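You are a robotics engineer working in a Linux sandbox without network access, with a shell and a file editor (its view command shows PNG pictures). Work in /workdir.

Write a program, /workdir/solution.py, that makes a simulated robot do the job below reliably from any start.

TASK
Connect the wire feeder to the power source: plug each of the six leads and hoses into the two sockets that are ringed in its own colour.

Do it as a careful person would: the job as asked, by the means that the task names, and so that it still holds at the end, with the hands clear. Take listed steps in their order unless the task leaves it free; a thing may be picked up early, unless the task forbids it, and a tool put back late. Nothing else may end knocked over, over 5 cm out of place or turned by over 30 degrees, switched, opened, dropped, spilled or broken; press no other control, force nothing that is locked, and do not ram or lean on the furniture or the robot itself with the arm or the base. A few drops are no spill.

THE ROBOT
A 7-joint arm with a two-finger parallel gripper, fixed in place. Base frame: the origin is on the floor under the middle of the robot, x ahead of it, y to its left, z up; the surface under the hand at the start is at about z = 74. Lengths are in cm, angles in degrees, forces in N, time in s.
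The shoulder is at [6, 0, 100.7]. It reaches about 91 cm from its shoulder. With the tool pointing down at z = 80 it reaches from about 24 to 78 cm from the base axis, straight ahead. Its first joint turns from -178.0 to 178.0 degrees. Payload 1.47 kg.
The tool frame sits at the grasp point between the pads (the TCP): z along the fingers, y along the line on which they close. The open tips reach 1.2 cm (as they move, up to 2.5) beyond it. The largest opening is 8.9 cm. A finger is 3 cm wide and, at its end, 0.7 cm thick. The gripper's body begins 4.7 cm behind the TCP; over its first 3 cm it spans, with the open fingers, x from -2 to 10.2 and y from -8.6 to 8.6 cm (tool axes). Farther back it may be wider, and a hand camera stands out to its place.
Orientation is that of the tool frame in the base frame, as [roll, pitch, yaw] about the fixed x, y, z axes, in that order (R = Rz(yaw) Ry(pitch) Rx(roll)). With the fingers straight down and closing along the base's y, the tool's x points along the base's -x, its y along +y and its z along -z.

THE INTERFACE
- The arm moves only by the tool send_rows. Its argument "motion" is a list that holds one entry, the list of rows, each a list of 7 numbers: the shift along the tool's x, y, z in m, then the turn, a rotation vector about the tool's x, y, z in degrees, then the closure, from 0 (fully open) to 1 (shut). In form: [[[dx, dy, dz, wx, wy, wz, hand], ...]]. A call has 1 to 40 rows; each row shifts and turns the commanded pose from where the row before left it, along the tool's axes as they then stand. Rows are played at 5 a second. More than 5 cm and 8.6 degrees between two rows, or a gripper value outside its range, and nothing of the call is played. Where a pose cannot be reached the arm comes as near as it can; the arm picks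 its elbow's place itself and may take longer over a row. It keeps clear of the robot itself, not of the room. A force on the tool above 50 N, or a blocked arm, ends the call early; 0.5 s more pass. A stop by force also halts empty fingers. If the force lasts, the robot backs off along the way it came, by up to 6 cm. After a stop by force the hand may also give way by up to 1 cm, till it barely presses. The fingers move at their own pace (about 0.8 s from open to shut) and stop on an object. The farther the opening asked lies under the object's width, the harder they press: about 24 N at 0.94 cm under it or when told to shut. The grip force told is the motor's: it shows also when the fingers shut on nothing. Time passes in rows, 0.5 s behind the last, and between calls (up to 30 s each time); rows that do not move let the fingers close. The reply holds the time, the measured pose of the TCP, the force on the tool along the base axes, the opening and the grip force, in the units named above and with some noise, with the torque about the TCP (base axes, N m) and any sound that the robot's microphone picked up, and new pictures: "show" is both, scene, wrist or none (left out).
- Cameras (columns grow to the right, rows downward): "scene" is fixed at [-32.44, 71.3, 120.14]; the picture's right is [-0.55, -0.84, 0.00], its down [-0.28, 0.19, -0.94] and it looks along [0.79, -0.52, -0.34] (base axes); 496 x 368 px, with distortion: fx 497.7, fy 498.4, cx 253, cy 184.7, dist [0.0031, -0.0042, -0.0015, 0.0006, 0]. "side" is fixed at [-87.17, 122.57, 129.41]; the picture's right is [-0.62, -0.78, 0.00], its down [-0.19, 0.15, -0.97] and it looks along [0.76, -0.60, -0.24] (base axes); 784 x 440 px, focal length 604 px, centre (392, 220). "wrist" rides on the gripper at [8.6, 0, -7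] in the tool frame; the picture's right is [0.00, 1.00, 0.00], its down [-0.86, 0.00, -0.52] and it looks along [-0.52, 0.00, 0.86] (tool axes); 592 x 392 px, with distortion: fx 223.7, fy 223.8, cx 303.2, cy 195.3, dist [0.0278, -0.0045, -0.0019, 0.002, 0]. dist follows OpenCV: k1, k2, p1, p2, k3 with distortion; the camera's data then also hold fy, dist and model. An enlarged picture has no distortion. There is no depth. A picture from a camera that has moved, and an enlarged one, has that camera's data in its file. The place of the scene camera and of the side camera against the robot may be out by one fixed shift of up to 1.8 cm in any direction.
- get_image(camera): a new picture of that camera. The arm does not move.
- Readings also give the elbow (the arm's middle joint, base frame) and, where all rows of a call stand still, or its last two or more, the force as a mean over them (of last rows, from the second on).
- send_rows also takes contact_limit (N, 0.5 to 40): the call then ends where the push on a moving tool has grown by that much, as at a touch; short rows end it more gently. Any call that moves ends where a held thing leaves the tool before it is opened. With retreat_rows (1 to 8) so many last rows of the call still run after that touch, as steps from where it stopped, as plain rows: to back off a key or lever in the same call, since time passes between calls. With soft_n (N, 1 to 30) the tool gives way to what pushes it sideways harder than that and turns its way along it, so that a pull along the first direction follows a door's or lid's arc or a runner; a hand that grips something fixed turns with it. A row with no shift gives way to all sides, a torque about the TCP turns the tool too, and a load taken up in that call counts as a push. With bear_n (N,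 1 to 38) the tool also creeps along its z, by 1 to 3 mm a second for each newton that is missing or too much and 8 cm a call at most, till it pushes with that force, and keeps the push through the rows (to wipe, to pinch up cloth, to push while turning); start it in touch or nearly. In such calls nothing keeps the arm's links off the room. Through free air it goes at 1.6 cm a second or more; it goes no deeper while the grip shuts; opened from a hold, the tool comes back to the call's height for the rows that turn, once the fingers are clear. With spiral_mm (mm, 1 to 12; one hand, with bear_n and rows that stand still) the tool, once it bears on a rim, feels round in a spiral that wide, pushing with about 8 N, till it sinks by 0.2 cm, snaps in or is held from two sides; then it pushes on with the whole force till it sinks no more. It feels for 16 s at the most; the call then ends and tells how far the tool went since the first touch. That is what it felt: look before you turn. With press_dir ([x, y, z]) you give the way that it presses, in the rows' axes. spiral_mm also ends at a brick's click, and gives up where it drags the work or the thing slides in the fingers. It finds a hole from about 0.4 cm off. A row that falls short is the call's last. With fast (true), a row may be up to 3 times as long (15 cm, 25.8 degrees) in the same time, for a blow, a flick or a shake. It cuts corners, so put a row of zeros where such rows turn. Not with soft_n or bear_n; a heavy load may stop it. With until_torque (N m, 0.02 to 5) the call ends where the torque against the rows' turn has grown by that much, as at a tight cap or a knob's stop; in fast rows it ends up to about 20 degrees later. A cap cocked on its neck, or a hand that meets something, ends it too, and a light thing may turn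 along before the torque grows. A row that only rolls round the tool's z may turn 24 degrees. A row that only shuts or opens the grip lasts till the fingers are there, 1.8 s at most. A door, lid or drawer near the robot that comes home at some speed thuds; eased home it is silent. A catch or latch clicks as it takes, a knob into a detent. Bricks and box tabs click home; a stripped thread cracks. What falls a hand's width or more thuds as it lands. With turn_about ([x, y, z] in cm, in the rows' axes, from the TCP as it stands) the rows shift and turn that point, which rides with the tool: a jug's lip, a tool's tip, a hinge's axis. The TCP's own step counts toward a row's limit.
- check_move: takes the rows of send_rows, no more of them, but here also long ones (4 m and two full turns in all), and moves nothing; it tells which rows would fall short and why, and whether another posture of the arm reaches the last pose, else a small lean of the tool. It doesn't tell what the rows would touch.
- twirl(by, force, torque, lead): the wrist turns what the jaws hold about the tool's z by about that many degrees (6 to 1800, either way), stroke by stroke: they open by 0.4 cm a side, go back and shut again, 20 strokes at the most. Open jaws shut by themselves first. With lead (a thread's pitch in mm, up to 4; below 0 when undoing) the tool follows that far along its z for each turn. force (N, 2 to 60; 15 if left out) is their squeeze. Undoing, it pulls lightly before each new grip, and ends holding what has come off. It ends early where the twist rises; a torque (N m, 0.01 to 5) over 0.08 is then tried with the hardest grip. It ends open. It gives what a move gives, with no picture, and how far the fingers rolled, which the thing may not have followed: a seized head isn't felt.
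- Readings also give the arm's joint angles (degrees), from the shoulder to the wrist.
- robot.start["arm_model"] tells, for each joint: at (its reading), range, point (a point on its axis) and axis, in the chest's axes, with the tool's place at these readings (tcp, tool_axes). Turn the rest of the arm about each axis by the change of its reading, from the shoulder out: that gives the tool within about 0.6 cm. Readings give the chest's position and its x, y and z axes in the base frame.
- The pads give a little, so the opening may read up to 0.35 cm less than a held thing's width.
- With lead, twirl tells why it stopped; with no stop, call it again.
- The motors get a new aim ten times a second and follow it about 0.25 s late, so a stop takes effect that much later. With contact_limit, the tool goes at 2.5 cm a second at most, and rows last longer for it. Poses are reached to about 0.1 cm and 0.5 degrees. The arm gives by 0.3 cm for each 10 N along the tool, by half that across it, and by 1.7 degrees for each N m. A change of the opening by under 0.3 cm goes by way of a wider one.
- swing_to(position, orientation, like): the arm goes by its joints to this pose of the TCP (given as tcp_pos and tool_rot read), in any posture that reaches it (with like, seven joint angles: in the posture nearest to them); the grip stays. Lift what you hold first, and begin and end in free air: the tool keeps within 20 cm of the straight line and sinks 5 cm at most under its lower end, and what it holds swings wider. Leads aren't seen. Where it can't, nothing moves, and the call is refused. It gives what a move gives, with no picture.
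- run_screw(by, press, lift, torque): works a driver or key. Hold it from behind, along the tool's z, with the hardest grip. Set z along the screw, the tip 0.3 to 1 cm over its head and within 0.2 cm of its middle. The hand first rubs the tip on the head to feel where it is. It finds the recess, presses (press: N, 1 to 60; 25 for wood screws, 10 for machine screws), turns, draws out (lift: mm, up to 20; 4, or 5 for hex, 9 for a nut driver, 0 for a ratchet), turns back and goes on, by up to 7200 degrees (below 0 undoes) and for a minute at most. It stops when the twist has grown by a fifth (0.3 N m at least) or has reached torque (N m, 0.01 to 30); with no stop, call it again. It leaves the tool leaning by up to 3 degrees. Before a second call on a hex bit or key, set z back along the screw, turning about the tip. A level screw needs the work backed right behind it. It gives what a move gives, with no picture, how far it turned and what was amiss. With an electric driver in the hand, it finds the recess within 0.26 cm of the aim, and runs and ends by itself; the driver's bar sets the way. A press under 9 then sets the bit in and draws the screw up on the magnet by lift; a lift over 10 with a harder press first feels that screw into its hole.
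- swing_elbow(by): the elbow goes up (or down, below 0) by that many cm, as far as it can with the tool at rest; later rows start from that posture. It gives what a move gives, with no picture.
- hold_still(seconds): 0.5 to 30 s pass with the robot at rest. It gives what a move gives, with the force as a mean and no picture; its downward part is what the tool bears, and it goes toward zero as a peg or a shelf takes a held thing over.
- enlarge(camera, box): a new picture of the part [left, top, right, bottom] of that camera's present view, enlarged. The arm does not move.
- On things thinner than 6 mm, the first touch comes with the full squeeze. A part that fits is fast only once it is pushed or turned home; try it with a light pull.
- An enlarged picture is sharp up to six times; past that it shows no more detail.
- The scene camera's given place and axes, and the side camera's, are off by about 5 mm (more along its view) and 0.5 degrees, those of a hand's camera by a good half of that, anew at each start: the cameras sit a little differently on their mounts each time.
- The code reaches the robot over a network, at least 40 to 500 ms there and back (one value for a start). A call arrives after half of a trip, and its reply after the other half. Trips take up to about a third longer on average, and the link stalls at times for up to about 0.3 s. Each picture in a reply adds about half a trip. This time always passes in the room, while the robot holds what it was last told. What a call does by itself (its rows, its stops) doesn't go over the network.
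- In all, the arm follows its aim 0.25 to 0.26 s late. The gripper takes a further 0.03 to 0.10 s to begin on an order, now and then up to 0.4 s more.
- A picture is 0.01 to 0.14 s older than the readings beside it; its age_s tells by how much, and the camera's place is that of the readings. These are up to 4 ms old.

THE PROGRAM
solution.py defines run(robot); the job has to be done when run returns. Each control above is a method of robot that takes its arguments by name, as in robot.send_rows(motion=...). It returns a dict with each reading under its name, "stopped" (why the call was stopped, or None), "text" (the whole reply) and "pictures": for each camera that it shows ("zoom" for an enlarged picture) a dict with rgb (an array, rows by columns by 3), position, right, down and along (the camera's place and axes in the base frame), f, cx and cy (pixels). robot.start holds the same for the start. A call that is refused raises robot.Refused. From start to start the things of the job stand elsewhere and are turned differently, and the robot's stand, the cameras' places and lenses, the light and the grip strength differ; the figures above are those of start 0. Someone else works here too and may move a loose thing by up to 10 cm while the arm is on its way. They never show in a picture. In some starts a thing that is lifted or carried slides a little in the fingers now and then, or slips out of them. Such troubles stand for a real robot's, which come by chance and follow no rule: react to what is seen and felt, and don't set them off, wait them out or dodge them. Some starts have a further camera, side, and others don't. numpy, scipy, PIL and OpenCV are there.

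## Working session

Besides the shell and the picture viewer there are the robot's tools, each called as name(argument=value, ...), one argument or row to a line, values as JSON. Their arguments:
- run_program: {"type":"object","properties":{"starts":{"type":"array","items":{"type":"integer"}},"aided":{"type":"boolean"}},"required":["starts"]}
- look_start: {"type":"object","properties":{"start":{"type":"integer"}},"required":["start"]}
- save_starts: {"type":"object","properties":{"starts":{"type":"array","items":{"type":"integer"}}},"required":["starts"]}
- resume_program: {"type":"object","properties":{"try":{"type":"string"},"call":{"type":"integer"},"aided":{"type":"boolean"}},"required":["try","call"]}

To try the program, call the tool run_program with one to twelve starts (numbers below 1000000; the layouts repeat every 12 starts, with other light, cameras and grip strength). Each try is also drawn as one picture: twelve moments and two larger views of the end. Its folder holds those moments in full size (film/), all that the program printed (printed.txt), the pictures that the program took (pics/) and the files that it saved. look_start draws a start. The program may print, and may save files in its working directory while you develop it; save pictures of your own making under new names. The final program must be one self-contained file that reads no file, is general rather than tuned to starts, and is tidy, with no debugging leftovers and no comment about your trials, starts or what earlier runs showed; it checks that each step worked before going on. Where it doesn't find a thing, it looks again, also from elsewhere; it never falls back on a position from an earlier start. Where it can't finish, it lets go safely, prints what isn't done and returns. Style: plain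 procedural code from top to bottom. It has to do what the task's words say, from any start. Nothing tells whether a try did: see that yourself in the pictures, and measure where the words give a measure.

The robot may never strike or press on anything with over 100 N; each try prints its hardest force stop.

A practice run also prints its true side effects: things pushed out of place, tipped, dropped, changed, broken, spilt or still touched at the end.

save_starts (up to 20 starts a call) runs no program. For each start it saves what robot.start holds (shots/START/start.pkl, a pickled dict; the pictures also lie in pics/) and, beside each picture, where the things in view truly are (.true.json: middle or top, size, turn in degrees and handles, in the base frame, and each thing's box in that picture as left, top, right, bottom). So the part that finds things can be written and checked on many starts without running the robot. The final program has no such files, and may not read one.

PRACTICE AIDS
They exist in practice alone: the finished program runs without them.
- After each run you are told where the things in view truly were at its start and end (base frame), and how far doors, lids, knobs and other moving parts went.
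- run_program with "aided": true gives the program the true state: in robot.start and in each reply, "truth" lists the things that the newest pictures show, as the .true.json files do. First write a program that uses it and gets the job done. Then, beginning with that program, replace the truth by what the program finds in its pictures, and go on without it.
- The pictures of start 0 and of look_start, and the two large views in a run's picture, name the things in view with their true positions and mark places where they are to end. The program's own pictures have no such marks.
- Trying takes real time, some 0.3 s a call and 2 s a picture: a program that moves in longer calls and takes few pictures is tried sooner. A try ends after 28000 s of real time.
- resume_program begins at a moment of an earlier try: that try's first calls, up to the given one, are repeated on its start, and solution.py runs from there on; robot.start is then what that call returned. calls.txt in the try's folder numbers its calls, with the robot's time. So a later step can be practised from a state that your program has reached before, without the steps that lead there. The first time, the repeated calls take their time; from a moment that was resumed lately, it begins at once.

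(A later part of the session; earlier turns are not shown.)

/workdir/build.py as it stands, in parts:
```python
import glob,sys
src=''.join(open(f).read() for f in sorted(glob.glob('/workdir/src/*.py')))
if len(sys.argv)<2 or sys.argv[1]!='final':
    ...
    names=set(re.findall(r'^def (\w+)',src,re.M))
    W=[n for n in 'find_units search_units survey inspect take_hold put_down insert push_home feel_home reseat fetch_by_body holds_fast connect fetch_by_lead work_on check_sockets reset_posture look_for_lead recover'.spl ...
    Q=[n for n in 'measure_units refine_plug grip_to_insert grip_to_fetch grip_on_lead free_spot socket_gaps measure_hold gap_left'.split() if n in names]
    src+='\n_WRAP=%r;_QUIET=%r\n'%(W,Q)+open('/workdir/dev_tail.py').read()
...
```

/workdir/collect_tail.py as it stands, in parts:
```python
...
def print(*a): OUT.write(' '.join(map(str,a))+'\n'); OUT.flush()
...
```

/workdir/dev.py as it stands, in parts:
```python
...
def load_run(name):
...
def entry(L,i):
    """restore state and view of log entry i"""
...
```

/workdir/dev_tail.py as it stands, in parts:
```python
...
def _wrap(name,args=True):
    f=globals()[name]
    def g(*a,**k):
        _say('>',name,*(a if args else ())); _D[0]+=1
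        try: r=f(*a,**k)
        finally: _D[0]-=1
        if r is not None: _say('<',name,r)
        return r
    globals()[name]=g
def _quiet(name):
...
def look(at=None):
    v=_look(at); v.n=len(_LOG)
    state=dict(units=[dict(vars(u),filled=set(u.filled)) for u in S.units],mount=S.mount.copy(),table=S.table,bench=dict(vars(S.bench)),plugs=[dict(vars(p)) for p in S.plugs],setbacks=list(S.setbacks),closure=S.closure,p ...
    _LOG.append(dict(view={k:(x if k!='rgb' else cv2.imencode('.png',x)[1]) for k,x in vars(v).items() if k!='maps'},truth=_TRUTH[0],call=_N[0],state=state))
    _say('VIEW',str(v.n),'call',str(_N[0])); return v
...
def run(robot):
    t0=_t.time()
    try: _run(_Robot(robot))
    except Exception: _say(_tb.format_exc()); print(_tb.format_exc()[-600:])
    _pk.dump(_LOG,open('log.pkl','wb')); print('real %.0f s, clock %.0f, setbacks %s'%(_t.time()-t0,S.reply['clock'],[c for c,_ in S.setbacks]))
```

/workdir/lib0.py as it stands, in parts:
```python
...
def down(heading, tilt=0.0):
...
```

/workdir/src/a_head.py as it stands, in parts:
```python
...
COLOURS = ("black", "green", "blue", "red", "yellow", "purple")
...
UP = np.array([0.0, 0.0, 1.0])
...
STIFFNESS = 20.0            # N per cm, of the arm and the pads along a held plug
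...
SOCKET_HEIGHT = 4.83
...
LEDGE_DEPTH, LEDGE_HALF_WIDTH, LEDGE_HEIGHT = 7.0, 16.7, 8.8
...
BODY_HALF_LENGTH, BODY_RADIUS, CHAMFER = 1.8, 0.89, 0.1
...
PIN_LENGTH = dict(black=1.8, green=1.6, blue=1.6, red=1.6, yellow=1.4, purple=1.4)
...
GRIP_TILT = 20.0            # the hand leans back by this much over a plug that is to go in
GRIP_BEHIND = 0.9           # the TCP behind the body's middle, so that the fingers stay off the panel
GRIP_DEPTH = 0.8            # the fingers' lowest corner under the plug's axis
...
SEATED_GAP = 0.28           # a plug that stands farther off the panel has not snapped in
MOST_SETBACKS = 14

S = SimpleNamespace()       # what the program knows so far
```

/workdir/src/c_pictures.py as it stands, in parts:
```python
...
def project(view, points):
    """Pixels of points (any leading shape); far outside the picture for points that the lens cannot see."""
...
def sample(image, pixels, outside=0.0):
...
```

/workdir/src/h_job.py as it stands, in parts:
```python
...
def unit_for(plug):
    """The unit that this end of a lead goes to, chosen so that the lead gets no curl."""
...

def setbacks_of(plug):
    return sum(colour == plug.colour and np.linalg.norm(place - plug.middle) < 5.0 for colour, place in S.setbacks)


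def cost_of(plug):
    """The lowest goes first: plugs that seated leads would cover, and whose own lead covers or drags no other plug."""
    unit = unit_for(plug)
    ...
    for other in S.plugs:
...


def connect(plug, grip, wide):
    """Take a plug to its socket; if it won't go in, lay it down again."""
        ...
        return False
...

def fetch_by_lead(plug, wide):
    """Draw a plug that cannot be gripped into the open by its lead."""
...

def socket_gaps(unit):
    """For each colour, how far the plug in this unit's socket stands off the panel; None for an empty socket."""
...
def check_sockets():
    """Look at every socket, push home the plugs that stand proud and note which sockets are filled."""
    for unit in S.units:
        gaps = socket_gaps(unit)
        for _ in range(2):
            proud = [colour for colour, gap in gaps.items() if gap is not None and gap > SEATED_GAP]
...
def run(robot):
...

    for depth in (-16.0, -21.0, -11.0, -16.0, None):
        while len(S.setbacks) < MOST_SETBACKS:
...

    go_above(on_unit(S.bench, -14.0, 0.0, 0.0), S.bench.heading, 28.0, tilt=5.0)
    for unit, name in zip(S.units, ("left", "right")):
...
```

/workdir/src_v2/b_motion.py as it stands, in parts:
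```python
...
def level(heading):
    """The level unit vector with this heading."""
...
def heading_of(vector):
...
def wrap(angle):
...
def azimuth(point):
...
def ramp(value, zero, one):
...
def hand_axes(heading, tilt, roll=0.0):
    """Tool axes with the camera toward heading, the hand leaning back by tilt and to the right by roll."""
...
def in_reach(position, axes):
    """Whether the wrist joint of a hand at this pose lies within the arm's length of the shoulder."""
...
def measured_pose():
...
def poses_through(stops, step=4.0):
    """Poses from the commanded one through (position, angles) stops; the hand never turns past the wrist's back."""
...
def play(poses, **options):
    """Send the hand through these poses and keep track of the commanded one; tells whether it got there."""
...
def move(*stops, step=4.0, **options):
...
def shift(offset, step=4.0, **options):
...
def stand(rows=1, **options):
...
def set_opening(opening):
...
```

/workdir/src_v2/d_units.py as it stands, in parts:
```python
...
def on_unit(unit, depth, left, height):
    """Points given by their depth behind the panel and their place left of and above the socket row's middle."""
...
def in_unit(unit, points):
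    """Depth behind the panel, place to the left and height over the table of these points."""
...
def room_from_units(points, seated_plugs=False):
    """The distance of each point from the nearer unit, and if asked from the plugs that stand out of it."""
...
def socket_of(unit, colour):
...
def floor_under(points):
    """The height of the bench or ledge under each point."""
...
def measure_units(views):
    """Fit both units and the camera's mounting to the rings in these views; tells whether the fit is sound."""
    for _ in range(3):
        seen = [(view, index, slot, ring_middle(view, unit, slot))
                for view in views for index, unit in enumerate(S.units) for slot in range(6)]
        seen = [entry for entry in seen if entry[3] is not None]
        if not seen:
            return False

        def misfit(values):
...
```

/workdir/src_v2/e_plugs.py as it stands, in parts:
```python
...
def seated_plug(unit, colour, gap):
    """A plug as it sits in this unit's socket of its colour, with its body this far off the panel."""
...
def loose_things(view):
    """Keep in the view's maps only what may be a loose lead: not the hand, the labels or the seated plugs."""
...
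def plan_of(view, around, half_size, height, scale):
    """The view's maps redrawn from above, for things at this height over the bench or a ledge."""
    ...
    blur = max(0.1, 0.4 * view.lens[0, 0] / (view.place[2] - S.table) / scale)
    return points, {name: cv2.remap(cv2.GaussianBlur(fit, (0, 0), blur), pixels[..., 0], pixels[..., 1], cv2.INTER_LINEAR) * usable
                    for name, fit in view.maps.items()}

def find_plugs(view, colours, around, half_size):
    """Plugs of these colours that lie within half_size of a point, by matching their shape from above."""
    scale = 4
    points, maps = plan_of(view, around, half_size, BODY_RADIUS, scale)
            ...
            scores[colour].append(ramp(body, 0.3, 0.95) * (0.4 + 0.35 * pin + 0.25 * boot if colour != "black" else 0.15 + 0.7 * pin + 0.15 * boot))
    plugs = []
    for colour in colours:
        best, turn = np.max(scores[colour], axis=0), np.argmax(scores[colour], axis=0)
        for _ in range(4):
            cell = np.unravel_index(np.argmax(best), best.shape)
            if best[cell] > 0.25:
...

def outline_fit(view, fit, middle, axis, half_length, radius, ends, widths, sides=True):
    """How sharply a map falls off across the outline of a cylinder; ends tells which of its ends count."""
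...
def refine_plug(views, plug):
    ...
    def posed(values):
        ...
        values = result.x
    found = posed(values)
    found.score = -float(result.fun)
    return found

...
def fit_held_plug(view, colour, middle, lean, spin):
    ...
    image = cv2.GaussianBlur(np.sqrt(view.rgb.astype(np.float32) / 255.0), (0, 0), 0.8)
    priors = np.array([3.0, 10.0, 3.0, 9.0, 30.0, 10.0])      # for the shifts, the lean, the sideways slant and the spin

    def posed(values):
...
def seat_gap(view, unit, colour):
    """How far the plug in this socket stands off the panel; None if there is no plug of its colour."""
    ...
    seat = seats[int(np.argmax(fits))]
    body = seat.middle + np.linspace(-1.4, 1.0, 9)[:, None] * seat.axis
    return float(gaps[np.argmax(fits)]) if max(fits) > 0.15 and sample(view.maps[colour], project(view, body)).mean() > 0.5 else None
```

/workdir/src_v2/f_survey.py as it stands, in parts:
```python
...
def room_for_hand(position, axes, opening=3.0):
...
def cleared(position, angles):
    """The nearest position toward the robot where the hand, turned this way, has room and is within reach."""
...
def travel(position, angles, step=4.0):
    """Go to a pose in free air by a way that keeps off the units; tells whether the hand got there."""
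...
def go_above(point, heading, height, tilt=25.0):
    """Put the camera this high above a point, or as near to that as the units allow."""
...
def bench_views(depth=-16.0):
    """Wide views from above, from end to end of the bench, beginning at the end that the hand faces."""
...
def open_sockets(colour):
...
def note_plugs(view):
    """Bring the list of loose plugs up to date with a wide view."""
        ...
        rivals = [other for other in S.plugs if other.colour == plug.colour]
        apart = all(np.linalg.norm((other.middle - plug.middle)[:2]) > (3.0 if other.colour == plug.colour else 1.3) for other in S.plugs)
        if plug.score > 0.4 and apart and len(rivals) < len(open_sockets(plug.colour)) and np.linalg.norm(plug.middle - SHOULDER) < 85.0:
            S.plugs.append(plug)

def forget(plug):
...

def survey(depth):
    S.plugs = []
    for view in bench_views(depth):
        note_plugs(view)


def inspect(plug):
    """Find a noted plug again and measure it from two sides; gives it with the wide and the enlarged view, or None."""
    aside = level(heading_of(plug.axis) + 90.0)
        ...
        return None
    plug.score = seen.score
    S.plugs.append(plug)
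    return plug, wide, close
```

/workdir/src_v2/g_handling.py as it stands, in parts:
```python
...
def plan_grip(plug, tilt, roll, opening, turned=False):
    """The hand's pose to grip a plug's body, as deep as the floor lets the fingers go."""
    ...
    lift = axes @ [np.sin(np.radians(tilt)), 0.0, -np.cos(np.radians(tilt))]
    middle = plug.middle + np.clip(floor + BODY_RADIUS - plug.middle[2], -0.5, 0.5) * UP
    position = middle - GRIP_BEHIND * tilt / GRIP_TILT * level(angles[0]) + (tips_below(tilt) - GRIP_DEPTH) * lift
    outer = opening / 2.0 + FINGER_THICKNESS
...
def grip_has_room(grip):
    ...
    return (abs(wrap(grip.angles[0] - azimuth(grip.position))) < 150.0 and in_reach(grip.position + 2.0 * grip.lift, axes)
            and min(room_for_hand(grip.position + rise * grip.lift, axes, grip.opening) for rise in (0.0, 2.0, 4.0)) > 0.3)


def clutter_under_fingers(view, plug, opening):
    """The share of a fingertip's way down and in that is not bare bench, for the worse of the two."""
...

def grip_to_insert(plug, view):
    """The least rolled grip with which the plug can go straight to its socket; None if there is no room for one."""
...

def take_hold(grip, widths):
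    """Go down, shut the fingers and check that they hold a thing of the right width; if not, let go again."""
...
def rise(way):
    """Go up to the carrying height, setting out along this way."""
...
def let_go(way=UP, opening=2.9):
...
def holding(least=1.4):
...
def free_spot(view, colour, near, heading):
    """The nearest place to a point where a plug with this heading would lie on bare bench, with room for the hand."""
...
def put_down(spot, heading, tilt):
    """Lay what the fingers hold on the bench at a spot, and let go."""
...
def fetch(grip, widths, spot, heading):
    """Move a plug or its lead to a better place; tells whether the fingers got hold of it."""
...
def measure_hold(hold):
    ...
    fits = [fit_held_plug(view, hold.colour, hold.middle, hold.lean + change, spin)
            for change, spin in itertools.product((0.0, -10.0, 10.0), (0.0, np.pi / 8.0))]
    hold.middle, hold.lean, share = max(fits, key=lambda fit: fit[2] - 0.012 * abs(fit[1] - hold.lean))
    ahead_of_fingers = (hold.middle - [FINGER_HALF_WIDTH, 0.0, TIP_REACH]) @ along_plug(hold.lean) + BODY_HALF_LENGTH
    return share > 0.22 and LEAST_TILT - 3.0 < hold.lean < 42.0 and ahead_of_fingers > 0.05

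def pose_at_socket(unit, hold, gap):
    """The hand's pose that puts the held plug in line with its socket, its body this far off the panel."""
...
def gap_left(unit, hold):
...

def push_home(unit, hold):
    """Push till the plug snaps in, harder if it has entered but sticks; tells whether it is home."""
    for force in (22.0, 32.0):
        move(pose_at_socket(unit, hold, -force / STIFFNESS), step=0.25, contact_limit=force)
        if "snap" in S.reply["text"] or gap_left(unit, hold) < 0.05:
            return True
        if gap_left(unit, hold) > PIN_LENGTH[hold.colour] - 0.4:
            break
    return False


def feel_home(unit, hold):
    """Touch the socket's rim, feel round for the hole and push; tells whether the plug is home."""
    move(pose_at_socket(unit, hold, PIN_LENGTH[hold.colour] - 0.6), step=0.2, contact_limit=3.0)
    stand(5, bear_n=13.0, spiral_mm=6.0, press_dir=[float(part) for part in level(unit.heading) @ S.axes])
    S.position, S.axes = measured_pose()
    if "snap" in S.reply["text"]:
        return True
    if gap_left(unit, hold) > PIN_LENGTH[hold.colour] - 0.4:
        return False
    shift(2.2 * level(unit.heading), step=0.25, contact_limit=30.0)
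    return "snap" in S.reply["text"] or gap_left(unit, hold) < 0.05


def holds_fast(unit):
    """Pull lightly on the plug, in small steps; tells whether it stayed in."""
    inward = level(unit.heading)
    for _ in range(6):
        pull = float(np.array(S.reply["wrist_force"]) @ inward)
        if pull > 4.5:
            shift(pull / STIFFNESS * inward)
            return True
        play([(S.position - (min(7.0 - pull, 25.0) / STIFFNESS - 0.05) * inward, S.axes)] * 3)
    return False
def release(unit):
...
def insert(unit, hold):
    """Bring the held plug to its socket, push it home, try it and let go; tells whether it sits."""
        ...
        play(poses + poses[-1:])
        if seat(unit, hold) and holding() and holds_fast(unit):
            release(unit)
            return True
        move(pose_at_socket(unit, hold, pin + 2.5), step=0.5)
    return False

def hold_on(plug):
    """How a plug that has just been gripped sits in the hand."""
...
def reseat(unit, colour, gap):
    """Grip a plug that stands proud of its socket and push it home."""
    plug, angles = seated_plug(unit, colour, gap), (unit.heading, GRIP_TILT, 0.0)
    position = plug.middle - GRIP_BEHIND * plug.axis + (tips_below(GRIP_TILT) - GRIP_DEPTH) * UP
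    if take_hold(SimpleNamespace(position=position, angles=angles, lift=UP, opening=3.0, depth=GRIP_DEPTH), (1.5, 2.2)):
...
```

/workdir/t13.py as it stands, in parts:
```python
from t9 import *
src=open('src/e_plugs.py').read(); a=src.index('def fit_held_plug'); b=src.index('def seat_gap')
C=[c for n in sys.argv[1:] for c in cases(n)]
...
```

```bash
cd /workdir && python3 - <<'E'
def sub(f,old,new):
    p='/workdir/src/'+f; s=open(p).read(); assert old in s,(f,old[:50]); open(p,'w').write(s.replace(old,new))
def between(f,a,b,new):
    p='/workdir/src/'+f; s=open(p).read(); i=s.index(a); j=s.index(b,i) if b else len(s); open(p,'w').write(s[:i]+new+s[j:])
import pickle; pickle.dump(None,open('/tmp/x','wb'))
open('/workdir/ed.py','w').write('''def sub(f,old,new):
    p='/workdir/src/'+f; s=open(p).read(); assert old in s,(f,old[:50]); open(p,'w').write(s.replace(old,new))
def between(f,a,b,new):
    p='/workdir/src/'+f; s=open(p).read(); i=s.index(a); j=s.index(b,i) if b else len(s); open(p,'w').write(s[:i]+new+s[j:])
''')
sub('e_plugs.py','3.0, 10.0, 3.0, 9.0, 30.0, 10.0])      #','3.0, 10.0, 3.0, 100.0, 30.0, 10.0])    #')
sub('g_handling.py','itertools.product((0.0, -10.0, 10.0), (0.0, np.pi / 8.0))','itertools.product((0.0, -6.0, 6.0, -12.0, 12.0), (0.0, np.pi / 8.0))')
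sub('a_head.py','GRIP_BEHIND = 0.9 ','GRIP_BEHIND = 1.0 ')
sub('a_head.py','MOST_SETBACKS = 14','PUSH = 25.0                 # N, about twice what a plug needs to snap in\nMOST_SETBACKS = 26')
# plan maps
between('e_plugs.py','    return points, {name: cv2.remap(','\n\ndef find_plugs','''    maps = {name: cv2.remap(cv2.GaussianBlur(fit, (0, 0), blur), pixels[..., 0], pixels[..., 1], cv2.INTER_LINEAR) * usable
            for name, fit in view.maps.items()}
    on_ledge = points[..., 2] > S.table + LEDGE_HEIGHT
    maps["bare"] = np.where(on_ledge, maps["seen"] - np.max([maps[colour] for colour in COLOURS[1:]], axis=0), maps["wood"])
    return points, maps
''')
sub('e_plugs.py','''    plugs = []
    for colour in colours:
        best, turn = np.max(scores[colour], axis=0), np.argmax(scores[colour], axis=0)
''','''    plugs = []
    on_bench = ramp(cv2.blur(maps["bare"], (8 * scale + 1, 8 * scale + 1)), 0.05, 0.2)
    for colour in colours:
        best, turn = on_bench * np.max(scores[colour], axis=0), np.argmax(scores[colour], axis=0)
''')
sub('e_plugs.py','''    found = posed(values)
    found.score''','''    found = posed(values)
    found.middle[2] += np.clip(floor_under(found.middle[None])[0] + BODY_RADIUS - found.middle[2], -0.5, 0.5)
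    found.score''')
sub('e_plugs.py','''def outline_fit(''','''def find_lead(view, colour):
    """Stretches of this colour's lead that lie with room for a finger on either side."""
    scale = 5
    points, maps = plan_of(view, view.place, 26.0, 0.4, scale)
    x, y = np.meshgrid(*[np.arange(-3 * scale, 3 * scale + 1) / scale] * 2)
    headings = np.arange(0.0, 180.0, 10.0)
    scores = []
    for heading in headings:
        along, across = np.abs(x * level(heading)[0] + y * level(heading)[1]), np.abs(y * level(heading)[0] - x * level(heading)[1])
        lead, beside = (along <= 1.6) & (across <= 0.2), (along <= 1.6) & (across >= 0.7) & (across <= 1.5)
        scores.append(ramp(cv2.filter2D(maps[colour], -1, lead / lead.sum()), 0.2, 0.85)
                      * ramp(cv2.filter2D(maps["bare"], -1, beside / beside.sum()), 0.55, 0.95))
    best, turn = np.max(scores, axis=0), np.argmax(scores, axis=0)
    stretches = []
    while best.max() > 0.5 and len(stretches) < 150:
        cell = np.unravel_index(np.argmax(best), best.shape)
        stretches.append(SimpleNamespace(middle=points[cell] + (BODY_RADIUS - 0.4) * UP, axis=level(headings[turn[cell]]), score=float(best[cell])))
        best[np.linalg.norm((points - points[cell])[..., :2], axis=-1) < 0.9] = 0.0
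    return stretches


def outline_fit(''')
between('e_plugs.py','    body = seat.middle + np.linspace(-1.4',None,'''    body = seat.middle + np.linspace(-1.4, 1.0, 9)[:, None, None] * seat.axis + np.array([[-0.6], [0.0], [0.6]]) * np.cross(UP, seat.axis)
    present = max(fits) > 0.15 and sample(view.maps[colour] - view.maps["wood"], project(view, body)).mean() > 0.25
    return float(gaps[np.argmax(fits)]) if present else None
''')
sub('f_survey.py','''        apart = all(np.linalg.norm((other.middle - plug.middle)[:2]) > (3.0 if other.colour == plug.colour else 1.3) for other in S.plugs)
''','''        apart = all(np.linalg.norm((other.middle - plug.middle)[:2]) > (3.0 if other.colour == plug.colour else 1.3)
                    and np.linalg.norm((other.middle - plug.middle + 2.6 * (other.axis - plug.axis))[:2]) > 0.9 for other in S.plugs)
''')
# grips
sub('g_handling.py','''    middle = plug.middle + np.clip(floor + BODY_RADIUS - plug.middle[2], -0.5, 0.5) * UP
    position = middle - GRIP''','''    position = plug.middle - GRIP''')
between('g_handling.py','def grip_to_insert(','def take_hold(','''def hemmed_in(plug):
    """Whether another plug lies where a finger would come down."""
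    for other in S.plugs:
        offsets = other.middle - plug.middle + np.linspace(-1.8, 1.8, 7)[:, None] * other.axis
        if other is not plug and np.any((np.abs(offsets @ plug.axis + 0.4) < 1.6) & (np.abs(offsets @ np.cross(UP, plug.axis)) < 2.35)):
            return True
    return False


def grip_to_insert(plug, view):
    """The least rolled grip with which the plug can go straight to its socket; None if there is no room for one."""
    wide_enough = clutter_under_fingers(view, plug, 2.9) < 0.05
    for tilt, roll, side in itertools.product((GRIP_TILT, 30.0), (0.0, 5.0, 10.0, 14.0, 18.0, 22.0, 25.0), (1.0, -1.0)):
        grip = plan_grip(plug, tilt, side * roll, 2.9 if wide_enough and roll < 6.0 else 2.25)
        if grip_has_room(grip):
            return grip
    return None


def upright_grip(thing, opening, most_roll):
    """A nearly upright grip on a plug or a stretch of lead, either way round and rolled as little as can be."""
    ways = sorted((False, True), key=lambda turned: abs(wrap(heading_of(thing.axis) + 180.0 * turned - azimuth(thing.middle))) > 125.0)
    for roll, side, tilt, turned in itertools.product(np.linspace(0.0, most_roll, 6), (1.0, -1.0), (0.0, 10.0), ways):
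        grip = plan_grip(thing, tilt, side * roll, opening, turned)
        if grip_has_room(grip):
            return grip
    return None


def grip_on_lead(view, colour, near):
    """A grip on the lead of this colour where it lies free, close to a point; None if there is no room for one."""
    stretches = [stretch for stretch in find_lead(view, colour) if np.linalg.norm(stretch.middle - near) < 14.0
                 and all(np.linalg.norm(stretch.middle - plug.middle) > 3.6 for plug in S.plugs if plug.colour == colour)]
    for stretch in sorted(stretches, key=lambda stretch: np.linalg.norm(stretch.middle - near) / 10.0 - stretch.score):
        grip = upright_grip(stretch, 1.7, 12.0)
        if grip is not None:
            return grip
    return None


''')
sub('g_handling.py','''    for unit in S.units:
        if colour in unit.filled:
            cost += 5.0''','''    cost += 3.0 * np.maximum(0.0, -19.0 - in_unit(S.bench, points)[0])
    for unit in S.units:
        if colour in unit.filled:
            cost += 5.0''')
sub('g_handling.py','and ahead_of_fingers > 0.05','and ahead_of_fingers > -0.4')
between('g_handling.py','def push_home(','def holds_fast(','''def push_home(unit, hold):
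    """Push the held plug into its socket; tells whether it snapped in."""
    move(pose_at_socket(unit, hold, -0.3 - PUSH / STIFFNESS), step=0.25, contact_limit=PUSH)
    return "snap" in S.reply["text"]


def feel_home(unit, hold):
    """Touch the socket's rim, feel round for the hole and push; tells whether the plug snapped in."""
    move(pose_at_socket(unit, hold, PIN_LENGTH[hold.colour] - 0.6), step=0.2, contact_limit=3.0)
    stand(5, bear_n=13.0, spiral_mm=6.0, press_dir=[float(part) for part in level(unit.heading) @ S.axes])
    S.position, S.axes = measured_pose()
    if "snap" not in S.reply["text"] and gap_left(unit, hold) < PIN_LENGTH[hold.colour] - 0.3:
        shift(2.6 * level(unit.heading), step=0.25, contact_limit=PUSH)
    return "snap" in S.reply["text"]


def grip_at_socket(unit, colour, gap):
    """The full grip on a plug that stands this far out of its socket."""
    plug = seated_plug(unit, colour, gap)
    return plug, plan_grip(plug, GRIP_TILT, 0.0, 3.0)


def regrip_and_push(unit, hold):
    """Take a fuller grip on a plug that has entered but sticks, and push it home."""
    plug, grip = grip_at_socket(unit, hold.colour, max(gap_left(unit, hold), 0.0) + 0.3)
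    set_opening(grip.opening)
    play(poses_through([(grip.position, grip.angles)] * 2, step=0.5))
    set_opening(0.0)
    if holding():
        push_home(unit, hold_on(plug))


''')
sub('g_handling.py','''        if seat(unit, hold) and holding() and holds_fast(unit):
            release(unit)
            return True
        move(pose_at_socket(unit, hold, pin + 2.5), step=0.5)
''','''        snapped = seat(unit, hold)
        entered = snapped or gap_left(unit, hold) < pin - 0.6
        if entered and not snapped and holding():
            regrip_and_push(unit, hold)
        if entered and holding() and holds_fast(unit):
            release(unit)
            return True
        move(pose_at_socket(unit, hold, pin + 2.5), step=0.5)
''')
between('g_handling.py','    plug, angles = seated_plug(unit, colour, gap), (unit',None,'''    plug, grip = grip_at_socket(unit, colour, gap)
    if take_hold(grip, (1.5, 2.2)):
        push_home(unit, hold_on(plug))
        release(unit)
''')
between('h_job.py','def setbacks_of(','def cost_of','''def setbacks_of(plug, way=None):
    """How often a go at this plug, in this way or in any, has left it lying about where it lies now."""
    return sum(colour == plug.colour and way in (None, used) and np.linalg.norm(place - plug.middle) < 3.0 for colour, place, used in S.setbacks)


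''')
between('h_job.py','def connect(','def socket_gaps','''def connect(plug, wide, close):
    """Take a plug to its socket; if it won't go in, lay it down again."""
    grip, unit = None if hemmed_in(plug) else grip_to_insert(plug, close), unit_for(plug)
    if grip is None:
        return "no room"
    if not take_hold(grip, (1.6, 2.05)):
        return "missed"
    hold, heading = hold_on(plug), heading_of(plug.axis)
    if rise(grip.lift) and insert(unit, hold):
        unit.filled.add(plug.colour)
        forget(plug)
        return "plugged in"
    if holding(0.15):
        rise(UP)
        spot = free_spot(wide, plug.colour, plug.middle, heading)
        put_down(spot, heading, float(np.clip(hold.lean, 10.0, 30.0)))
    else:
        spot = S.position * [1.0, 1.0, 0.0] + S.table * UP
        let_go()
    plug.middle = spot + BODY_RADIUS * UP
    return "put back"


def fetch_by_body(plug, wide, close):
    """Lay a plug down where it has room, pointing a way that the hand can take it from."""
    grip = None if hemmed_in(plug) else upright_grip(plug, 2.9 if clutter_under_fingers(close, plug, 2.9) < 0.05 and room_from_units(plug.middle[None])[0] > 7.0 else 2.25, 29.0)
    if grip is None:
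        return "no room"
    turn = wrap(heading_of(plug.axis) - azimuth(plug.middle))
    change = np.clip(turn, -115.0, 115.0) - turn
    spot = free_spot(wide, plug.colour, plug.middle, heading_of(plug.axis) + change)
    if not fetch(grip, (1.4, 2.9), spot, grip.angles[0] + change):
        return "missed"
    plug.middle, plug.axis = spot + BODY_RADIUS * UP, level(heading_of(plug.axis) + change)
    return "moved"


def fetch_by_lead(plug, wide, close):
    """Draw a plug that cannot be gripped into the open by its lead."""
    behind = plug.middle - 4.6 * plug.axis
    go_above(behind - 3.0 * plug.axis, heading_of(plug.axis), 21.0, tilt=GRIP_TILT)
    grip = grip_on_lead(loose_things(look()), plug.colour, behind)
    if grip is None:
        return "no room"
    spot = free_spot(wide, plug.colour, plug.middle, heading_of(plug.axis))
    if not fetch(grip, (0.15, 1.3), spot + (grip.position - plug.middle) * [1.0, 1.0, 0.0], grip.angles[0]):
        return "missed"
    plug.middle = spot + BODY_RADIUS * UP
    return "moved"


def work_on(noted):
    """One go at a plug: plug it in, or else move it to a better place; the way least tried here comes first."""
    found = inspect(noted)
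    if found is None:
        S.setbacks.append((noted.colour, noted.middle, inspect))
        return
    plug, wide, close = found
    place = plug.middle
    for way in sorted((connect, fetch_by_body, fetch_by_lead), key=lambda way: setbacks_of(plug, way)):
        outcome = way(plug, wide, close)
        if outcome != "no room":
            break
    if outcome != "plugged in":
        S.setbacks.append((plug.colour, place, insert if outcome == "put back" else way))


''')
E
sed -i 's/push_home feel_home reseat/push_home feel_home regrip_and_push draw_in reseat/; s/grip_to_fetch grip_on_lead/hemmed_in grip_on_lead/' build.py
sed -i "s/\[c for c,_ in S.setbacks\]/[c[:3]+':'+getattr(w,'nm',w.__name__) for c,_,w in S.setbacks]/; s/^    globals()\[name\]=g$/    g.nm=name; globals()[name]=g/" dev_tail.py
python3 - <<'E'
from dev import *
L=load_run('013_start1')
w=loose_things(entry(L,8)); c=loose_things(entry(L,9))
p=SimpleNamespace(colour='green',middle=np.array([29.76,68.55,83.67]),axis=level(106))
S.plugs=[p]
t0=time.time(); st=find_lead(w,'green'); print(len(st),time.time()-t0)
print([(np.round(s.middle,1).tolist(),round(heading_of(s.axis)),round(s.score,2)) for s in st if s.middle[2]>80])
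print(grip_on_lead(w,'green',p.middle-4.6*p.axis),time.time()-t0); print(upright_grip(p,2.25,29))
print(free_spot(w,'green',p.middle,106))
L=load_run('014_start3')
for i in (48,49):
    v=entry(L,i); print({c:seat_gap(v,S.units[0],c) for c in S.units[0].colours})
v=loose_things(entry(L,32)); print(find_plugs(v,['yellow'],np.array([47.4,28.7,74.9]),9))
E
```

```text
11 0.18713808059692383
[([31.1, 64.1, 83.7], 110, 1.0), ([30.9, 65.1, 83.7], 100, 0.81), ([30.7, 66.1, 83.7], 100, 0.55), ([31.5, 63.1, 83.7], 120, 0.54)]
None 0.4999549388885498
None
[15.76       69.55       73.98128339]
{'purple': None, 'yellow': None, 'red': None, 'blue': 0.09999999999999992, 'green': 0.09999999999999992, 'black': 0.09999999999999992}
{'purple': 0.4499999999999998, 'yellow': None, 'red': 0.09999999999999992, 'blue': None, 'green': None, 'black': None}
[namespace(colour='yellow', middle=array([47.4       , 28.7       , 74.91695272]), axis=array([0.10452846, 0.9945219 , 0.        ]), score=0.9660996794700623), namespace(colour='yellow', middle=array([47.4       , 30.45      , 74.91695272]), axis=array([ 0.10452846, -0.9945219 ,  0.        ]), score=0.3518173396587372), namespace(colour='yellow', middle=array([47.4       , 26.95      , 74.91695272]), axis=array([0.10452846, 0.9945219 , 0.        ]), score=0.29321104288101196)]
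```

```bash
cd /workdir && python3 - <<'E'
from dev import *
L=load_run('013_start1')
w=loose_things(entry(L,8)); u=S.units[0]; print(u.middle,u.heading)
for m,h in (([29.76,68.55,83.67],106),([31.1,64.1,83.67],110),([31.8,62.1,83.67],106),([32.4,60.1,83.67],100),([32.7,58.1,83.67],95)):
    t=SimpleNamespace(middle=np.array(m),axis=level(h)); print(np.round(in_unit(u,t.middle),1))
    for turned in (False,True):
      for tilt in (0,10,20,30):
        o=''
        for roll in (0,6,12,18,24,30,36):
            g=plan_grip(t,tilt,roll*(1 if turned else -1),1.7,turned); ax=hand_axes(*g.angles)
            o+=' %5.1f'%min(room_for_hand(g.position+r*g.lift,ax,1.7) for r in (0,2,4))
        print('   ',turned,tilt,o,in_reach(g.position,ax),round(wrap(g.angles[0]-azimuth(g.position))))
E
```

```text
[35.91581148 55.29394999 78.81128339] 45.355230370803525
[ 5.1 13.7  9.7]
    False 0   -4.1  -3.4  -2.7  -1.9  -1.1  -0.3   0.0 True 34
    False 10   -3.4  -2.7  -2.0  -1.2  -0.3   0.0   0.0 True 34
    False 20   -2.7  -2.1  -1.3  -0.5   0.0   0.0   0.0 True 34
    False 30   -2.1  -1.4  -0.6   0.0   0.0   0.0   0.0 True 35
    True 0   -4.1  -3.4  -2.7  -1.9  -1.1  -0.3   0.0 True -146
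    True 10   -4.4  -4.1  -3.4  -2.6  -1.8  -1.0  -0.2 True -146
    True 20   -4.2  -3.6  -2.8  -2.2  -1.7  -1.2  -0.7 False -146
    True 30   -4.1  -3.7  -3.3  -2.7  -1.8  -0.9  -0.3 False -147
[2.9 9.6 9.7]
    False 0   -2.0  -1.3  -0.6   0.0   0.0   0.0   0.0 True 40
    False 10   -1.4  -0.7   0.0   0.0   0.0   0.0   0.0 True 41
    False 20   -0.8  -0.1   0.0   0.0   0.0   0.0   0.0 True 41
    False 30   -0.2   0.0   0.0   0.0   0.0   0.0   0.0 True 41
    True 0   -2.0  -1.3  -0.6   0.0   0.0   0.0   0.0 True -140
    True 10   -2.8  -1.9  -1.2  -0.3   0.0   0.0   0.0 True -140
    True 20   -3.5  -2.6  -1.8  -1.0  -0.1   0.0   0.0 True -140
    True 30   -3.6  -3.0  -2.4  -1.6  -0.8  -0.0   0.0 False -141
[2.  7.7 9.7]
    False 0   -1.3  -0.5   0.0   0.0   0.0   0.0   0.0 True 38
    False 10   -0.7   0.1   0.1   0.0   0.0   0.0   0.0 True 38
    False 20    0.1   0.1   0.1   0.0   0.0   0.0   0.0 True 38
    False 30    0.1   0.1   0.1   0.0   0.0   0.0   0.0 True 38
    True 0   -1.0  -0.3   0.0   0.0   0.0   0.0   0.0 True -142
    True 10   -2.2  -1.0  -0.2   0.0   0.0   0.0   0.0 True -143
    True 20   -3.3  -2.2  -1.1  -0.1   0.0   0.0   0.0 True -143
    True 30   -3.9  -3.1  -2.2  -1.2  -0.1   0.0   0.0 False -143
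[0.9 5.9 9.7]
    False 0   -1.7  -0.7   0.0   0.0   0.0   0.0   0.0 True 33
    False 10   -0.4   0.3   0.5   0.6   0.5   0.5   0.5 True 33
    False 20    0.1   0.3   0.5   0.6   0.6   0.7   0.7 True 33
    False 30    0.1   0.3   0.5   0.6   0.6   0.7   0.7 True 33
    True 0   -0.1   0.0   0.0   0.0   0.0   0.0   0.0 True -147
    True 10   -1.6  -0.4   0.0   0.0   0.0   0.0   0.0 True -148
    True 20   -2.8  -1.9  -0.8   0.0   0.0   0.0   0.0 True -148
    True 30   -4.0  -3.4  -2.3  -1.4  -0.6   0.0   0.0 False -148
[-0.3  4.3  9.7]
    False 0   -1.1  -0.3  -0.1  -0.1  -0.2  -0.2  -0.3 True 29
    False 10    0.1   0.3   0.4   0.4   0.3   0.2   0.2 True 29
    False 20    0.1   0.2   0.4   0.6   0.7   0.6   0.5 True 29
    False 30    0.1   0.2   0.4   0.6   0.7   0.7   0.8 True 29
    True 0    0.1   0.0  -0.1  -0.1  -0.2  -0.2  -0.3 True -151
    True 10   -0.6  -0.0  -0.1  -0.1  -0.2  -0.2  -0.3 True -151
    True 20   -2.2  -1.1  -0.2  -0.2  -0.2  -0.2  -0.3 True -152
    True 30   -3.6  -2.7  -2.0  -1.3  -0.4  -0.3  -0.3 False -152
```

```bash
cd /workdir && python3 - <<'E'
from ed import *
sub('g_handling.py','for rise in (0.0, 2.0, 4.0)) > 0.3)','for rise in (0.4, 2.0, 4.0)) > 0.3)')
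sub('g_handling.py','''    for tilt, roll, side in itertools.product((GRIP_TILT, 30.0), (0.0, 5.0, 10.0, 14.0, 18.0, 22.0, 25.0), (1.0, -1.0)):
''','''    slants = itertools.product((GRIP_TILT, 30.0), (0.0, 5.0, 10.0, 14.0, 18.0, 22.0, 25.0), (1.0, -1.0))
    for tilt, roll, side in sorted(slants, key=lambda slant: 0.7 * slant[0] + slant[1]):
''')
sub('g_handling.py','(1.0, -1.0), (0.0, 10.0), ways)','(1.0, -1.0), (0.0, 10.0, 20.0), ways)')
sub('h_job.py','''    grip = None if hemmed_in(plug) else upright_grip(plug, 2.9 if clutter_under_fingers(close, plug, 2.9) < 0.05 and room_from_units(plug.middle[None])[0] > 7.0 else 2.25, 29.0)
''','''    grip = None if hemmed_in(plug) else upright_grip(plug, 2.25, 29.0)
''')
sub('h_job.py','def fetch_by_body(plug, wide, close)','def fetch_by_body(plug, wide)')
sub('h_job.py','def fetch_by_lead(plug, wide, close)','def fetch_by_lead(plug, wide)')
sub('h_job.py','def connect(plug, wide, close)','def connect(plug, wide)')
sub('h_job.py','grip_to_insert(plug, close)','grip_to_insert(plug)')
sub('h_job.py','way(plug, wide, close)','way(plug, wide)')
sub('h_job.py','plug, wide, close = found','plug, wide = found')
sub('g_handling.py','def grip_to_insert(plug, view):','def grip_to_insert(plug):')
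sub('g_handling.py','    wide_enough = clutter_under_fingers(view, plug, 2.9) < 0.05\n','')
sub('g_handling.py','2.9 if wide_enough and roll < 6.0 else 2.25','2.9 if plug.lies_free and roll < 6.0 else 2.25')
p='/workdir/src/g_handling.py'; s=open(p).read(); i=s.index('def clutter_under_fingers'); j=s.index('def hemmed_in'); open(p,'w').write(s[:i]+s[j:])
sub('f_survey.py','def inspect(plug):\n    """Find a noted plug again and measure it from two sides; gives it with the wide and the enlarged view, or None."""','''def lies_free(view, plug):
    """Whether there is bare bench for wide open fingers on both sides of a plug."""
    along, across = np.meshgrid(np.linspace(-2.0, 1.0, 16), np.linspace(BODY_RADIUS + 0.2, 2.2, 8))
    sides = plug.middle - 0.4 * UP + along[..., None] * plug.axis + np.array([across, -across])[..., None] * np.cross(UP, plug.axis)
    return sample(view.maps["wood"], project(view, sides)).mean(axis=(1, 2)).min() > 0.95


def inspect(plug):
    """Find a noted plug again and measure it from two sides; gives it with a wide view of its surroundings, or None."""''')
sub('f_survey.py','''    plug.score = seen.score
    S.plugs.append(plug)
    return plug, wide, close''','''    plug.score, plug.lies_free = seen.score, lies_free(close, plug)
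    S.plugs.append(plug)
    return plug, wide''')
# main loop: look again as soon as a plug goes missing
between('h_job.py','    for depth in (-16.0, -21.0, -11.0, -16.0, None):','    go_above(on_unit(S.bench, -14.0','''    for _ in range(3):
        connect_all()
        check_sockets()
        if len(S.setbacks) >= MOST_SETBACKS or not any(open_sockets(colour) for colour in COLOURS):
            break

''')
sub('h_job.py','def socket_gaps(unit):','''def missing_colours():
    """The colours with more empty sockets than loose plugs."""
    return {colour for colour in COLOURS if len(open_sockets(colour)) > sum(plug.colour == colour for plug in S.plugs)}


def draw_in(colour, views):
    """Bring the far part of a lead into the open, for a plug that hangs over the bench's edge or lies hidden."""
    ends = [socket_of(unit, colour) for unit in S.units if colour in unit.filled] + [plug.middle for plug in S.plugs if plug.colour == colour]
    end = ends[0] if ends else S.bench.middle
    far = max((stretch for view in views for stretch in find_lead(view, colour)), key=lambda stretch: np.linalg.norm(stretch.middle - end), default=None)
    if far is None or np.linalg.norm(far.middle - end) < 15.0:
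        return
    heading = min(heading_of(far.axis), heading_of(-far.axis), key=lambda way: abs(wrap(way - azimuth(far.middle))))
    go_above(far.middle, heading, 21.0, tilt=GRIP_TILT)
    grip = grip_on_lead(loose_things(look()), colour, far.middle)
    if grip is None or not take_hold(grip, (0.15, 1.3)):
        return
    span = 0.9 * np.linalg.norm(grip.position - end)
    depth, left, _ = in_unit(S.bench, end)
    side = np.sign(in_unit(S.bench, grip.position)[1] - left)
    spot = on_unit(S.bench, -10.0, np.clip(left + side * np.sqrt(max(span ** 2 - (depth + 10.0) ** 2, 0.0)), -35.0, 35.0), -SOCKET_HEIGHT)
    shift(3.0 * UP)
    travel(cleared(on_unit(S.bench, -12.0, left, min(0.7 * span, 22.0)), grip.angles), grip.angles, step=2.0)
    put_down(spot, grip.angles[0], grip.angles[1])


def connect_all():
    """Work on the loose plugs one by one, and look round whenever one of them is missing."""
    given_up, depths = set(), itertools.cycle((-20.0, -12.0, -16.0))
    while len(S.setbacks) < MOST_SETBACKS:
        if missing_colours() - given_up:
            views = survey(next(depths))
            for colour in missing_colours() - given_up:
                searches = sum(colour == name and way is survey for name, _, way in S.setbacks)
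                S.setbacks.append((colour, S.bench.middle, survey))
                if searches >= 5:
                    given_up.add(colour)
                elif searches:
                    draw_in(colour, views)
            continue
        plugs = [plug for plug in S.plugs if open_sockets(plug.colour) and setbacks_of(plug) < 6]
        if not plugs:
            break
        work_on(min(plugs, key=cost_of))


def socket_gaps(unit):''')
sub('f_survey.py','''def survey(depth):
    S.plugs = []
    for view in bench_views(depth):
        note_plugs(view)
''','''def survey(depth):
    views = bench_views(depth)
    for view in views:
        note_plugs(view)
    return views
''')
E
python3 - <<'E'
from dev import *
L=load_run('013_start1')
w=loose_things(entry(L,8)); c=loose_things(entry(L,9))
p=SimpleNamespace(colour='green',middle=np.array([29.76,68.55,83.67]),axis=level(106)); p.lies_free=lies_free(c,p)
S.plugs=[p]
print(grip_on_lead(w,'green',p.middle-4.6*p.axis)); print(upright_grip(p,2.25,29)); print(grip_to_insert(p))
E
python3 build.py; sed -n 1,60p runs/013_start1/calls.txt | sed -n '17,21p'
```

```text
namespace(position=array([31.07400004, 63.01631431, 85.86562705]), angles=(110.0, 20.0, np.float64(-9.6)), lift=array([-0.15671136, -0.05703827,  0.98599604]), opening=1.7, depth=np.float64(0.5897675251492583))
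namespace(position=array([28.69909386, 67.20549063, 86.17835781]), angles=(106.0, 20.0, np.float64(-29.0)), lift=array([-0.46602892, -0.13363164,  0.87461971]), opening=2.25, depth=np.float64(-0.0526639724832656))
namespace(position=array([28.92216896, 67.26945638, 86.15406931]), angles=(106.0, 20.0, -25.0), lift=array([-0.40624675, -0.11648938,  0.90630779]), opening=2.25, depth=np.float64(0.07440991023941423))
17 39.7 s send_rows
18 43.0 s send_rows
19 43.9 s send_rows
20 58.6 s send_rows
21 59.5 s send_rows
```

```bash
cd /workdir && sed -i 's/0.7 \* slant\[0\] + slant\[1\]/0.5 * slant[0] + slant[1]/' src/g_handling.py && python3 build.py
```

```text
(no output)
```

run_program(
  starts=[13,4],
  aided=true,
)

```text
start 13: the program crashed; ended at 573 s after 260 calls; force stops 0; side effects: none; picture: runs/015_start13/film.png
truly, at the start (base frame, cm): black weld lead middle [41.2, 20.7, 74.8]; black plug middle [22.5, 48.2, 75.0], turned 35.0 degrees; black plug middle [62.9, -4.3, 74.9], turned 48.0 degrees; green gas hose middle [25.7, 45.9, 77.5]; green plug middle [2.8, 48.5, 74.9], turned 54.0 degrees; green plug middle [29.7, 68.8, 83.7], turned -166.0 degrees; blue water hose middle [42.1, 23.4, 74.4]; blue plug middle [17.6, 45.8, 74.9], turned 48.0 degrees; blue plug middle [66.5, 0.8, 74.9], turned 47.0 degrees; red water hose middle [35.6, 35.9, 74.4]; red plug middle [12.1, 59.4, 74.9], turned 48.0 degrees; red plug middle [58.8, 12.1, 74.9], turned 45.0 degrees; yellow motor lead middle [49.0, 29.7, 74.4]; yellow plug middle [23.9, 51.3, 74.9], turned 49.0 degrees; yellow plug middle [74.1, 8.2, 74.9], turned 49.0 degrees; purple sensor lead middle [38.9, 43.3, 74.4]
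truly, at the end (base frame, cm): black weld lead middle [32.1, 38.4, 76.6]; black plug middle [26.0, 63.0, 78.8], turned 18.0 degrees; black plug middle [57.1, 32.8, 78.8], turned 138.0 degrees; green gas hose middle [31.6, 35.7, 76.1]; green plug middle [29.5, 59.4, 78.7], turned -45.0 degrees; green plug middle [53.3, 36.0, 78.8], turned 138.0 degrees; blue water hose middle [42.3, 30.3, 76.9]; blue plug middle [33.1, 55.9, 78.8], turned -43.0 degrees; blue plug middle [68.2, 22.8, 78.8], turned 137.0 degrees; red water hose middle [37.1, 31.8, 76.1]; red plug middle [36.6, 52.4, 78.8], turned -45.0 degrees; red plug middle [60.8, 29.4, 78.8], turned 138.0 degrees; yellow motor lead middle [46.4, 25.5, 75.8]; yellow plug middle [40.1, 48.8, 78.8], turned -44.0 degrees; yellow plug middle [71.9, 19.3, 78.8], turned 138.0 degrees; purple sensor lead middle [41.6, 28.4, 75.6]
Traceback (most recent call last):
  File "solution.py", line 1389, in run
    _pk.dump(_LOG,open('log.pkl','wb')); print('real %.0f s, clock %.0f, setbacks %s'%(_t.time()-t0,S.reply['clock'],[c[:3]+':'+getattr(w,'nm',w.__name__) for c,_,w in S.setbacks]))
    ~~~~~~~~^^^^^^^^^^^^^^^^^^^^^^^^^^^
AttributeError: Can't get local object '_wrap.<locals>.g'

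start 4: the program crashed; ended at 535 s after 251 calls; force stops 0; side effects: none; picture: runs/015_start4/film.png
truly, at the start (base frame, cm): black weld lead middle [34.9, 21.5, 74.4]; black plug middle [10.9, 44.6, 74.9], turned 46.0 degrees; black plug middle [59.1, -1.5, 74.9], turned 47.0 degrees; green gas hose middle [28.8, 30.5, 74.4]; green plug middle [4.7, 53.3, 74.9], turned 45.0 degrees; green plug middle [55.7, 11.7, 74.9], turned 67.0 degrees; blue water hose middle [45.4, 26.2, 74.7]; blue plug middle [31.1, 55.8, 74.9], turned 23.0 degrees; blue plug middle [66.6, 2.0, 74.9], turned 58.0 degrees; red water hose middle [30.8, 32.6, 74.4]; red plug middle [8.0, 56.4, 74.9], turned 43.0 degrees; red plug middle [57.7, 14.1, 74.9], turned 65.0 degrees; yellow motor lead middle [46.6, 30.5, 74.4]; yellow plug middle [22.9, 53.5, 74.9], turned 46.0 degrees; yellow plug middle [70.4, 7.4, 74.9], turned 46.0 degrees; purple sensor lead middle [43.9, 38.8, 74.4]
truly, at the end (base frame, cm): black weld lead middle [30.3, 37.3, 76.6]; black plug middle [24.4, 62.2, 78.8], turned -41.0 degrees; black plug middle [56.0, 31.9, 78.8], turned 131.0 degrees; green gas hose middle [30.1, 35.3, 76.2]; green plug middle [28.1, 58.9, 78.8], turned -41.0 degrees; green plug middle [52.7, 35.6, 78.8], turned 131.0 degrees; blue water hose middle [41.2, 29.3, 76.2]; blue plug middle [31.9, 55.6, 78.8], turned -39.0 degrees; blue plug middle [65.8, 20.5, 78.8], turned 131.0 degrees; red water hose middle [35.4, 30.9, 75.7]; red plug middle [35.6, 52.3, 78.8], turned -41.0 degrees; red plug middle [59.2, 28.1, 78.7], turned 131.0 degrees; yellow motor lead middle [44.4, 24.8, 75.6]; yellow plug middle [39.3, 49.0, 78.8], turned -41.0 degrees; yellow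 plug middle [69.0, 16.7, 78.8], turned 131.0 degrees; purple sensor lead middle [42.5, 32.3, 76.0]
Traceback (most recent call last):
  File "solution.py", line 1389, in run
    _pk.dump(_LOG,open('log.pkl','wb')); print('real %.0f s, clock %.0f, setbacks %s'%(_t.time()-t0,S.reply['clock'],[c[:3]+':'+getattr(w,'nm',w.__name__) for c,_,w in S.setbacks]))
    ~~~~~~~~^^^^^^^^^^^^^^^^^^^^^^^^^^^
AttributeError: Can't get local object '_wrap.<locals>.g'
```

```bash
cd /workdir && sed -i 's/setbacks=list(S.setbacks)/setbacks=[(c,p,None) for c,p,_ in S.setbacks]/' dev_tail.py && python3 build.py && cat > s.sh <<'E'
#!/bin/bash
# summary of a run: one line per work_on
awk '{sub(/^ +/,"")} /> work_on/{printf "\n%d %s %s %s:",NR,$3,$4,$7; next}
/^VIEW/{v=$2}
/= grip_to_insert <pos/{match($0,/angles=\([^)]*\)/); split(substr($0,RSTART+8,RLENGTH-9),a," "); printf " v%s t%d r%d",v,a[2],a[3]}
/^< (connect|fetch_by_body|fetch_by_lead) /{printf " %s=%s%s",$2,$3,$4}
/< push_home False/{printf " PUSHFAIL"} /< feel_home/{printf " feel=%s",$3} /> regrip/{printf " REGRIP"} /measure_hold False/{printf " BADHOLD(v%s)",v}
/holds_fast False/{printf " LOOSE"} /> reset_post/{printf " RESET"} /> survey/{printf "\n%d SURVEY v%s",NR,v} /> draw_in/{printf "\n%d DRAW %s",NR,$3} /> reseat/{printf " RESEAT"}
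/= socket_gaps/{$1="";$2=""; printf "\n  gaps v%s%s",v,$0} /passed its limit|blocked/{printf " FORCESTOP@%d",NR} /left the tool|thud|pop|crack/{printf " SOUND@%d",NR} /Traceback|Error/{printf "\n%s",$0} END{print ""}' runs/$1/out.txt | sed 's/<//g; s/>:/:/; s/connect=pluggedin/OK/' | awk '/:( v[0-9]+ t20 r0) OK$/{printf "%s ",substr($2,1,3); next} {print ""; printf "%s ",$0} END{print ""}' | grep -v '^ *$'
E
./s.sh 015_start13; ./s.sh 015_start4
```

```text
34 green [29.84,69.08,83.7] s0.93: v9 t30 r-22 OK yel red 
145 purple [63.46,21.23,74.9] s1.00: v18 t20 r10 PUSHFAIL feel=True OK yel 
231 purple [14.14,65.51,74.9] s0.73: 
237 SURVEY v24 pur red 
329 black [22.61,47.53,74.9] s0.80: connect=noroom fetch_by_body=noroom fetch_by_lead=moved blu blu bla bla gre 
  gaps v54  blu:0.05 gre:0.05 bla:-0.05 pur:0.10 yel:0.10 red:0.10 
  gaps v56  red:0.10 bla:0.05 gre:0.15 yel:0.10 blu:0.10 pur:0.10 
34 blue [30.98,56.09,74.89] s0.76: v9 t20 r-22 OK yel 
108 purple [20.15,61.92,74.89] s0.92: v15 t20 r-14 PUSHFAIL feel=True OK 
157 red [57.57,14.08,74.89] s0.75: v19 t20 r0 PUSHFAIL feel=True OK gre 
243 purple [66.61,14.66,74.89] s1.00: v26 t20 r14 OK blu 
317 yellow [68.75,9.14,74.89] s0.93: v32 t20 r5 OK red bla gre 
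465 black [58.9,-1.41,74.89] s1.00: 
471 SURVEY v43 bla 
  gaps v52  blu:0.10 gre:0.10 bla:0.05 pur:0.15 yel:0.10 red:0.10 
  gaps v54  red:0.10 bla:0.10 gre:0.10 yel:0.10 blu:0.10 pur:0.10 
```

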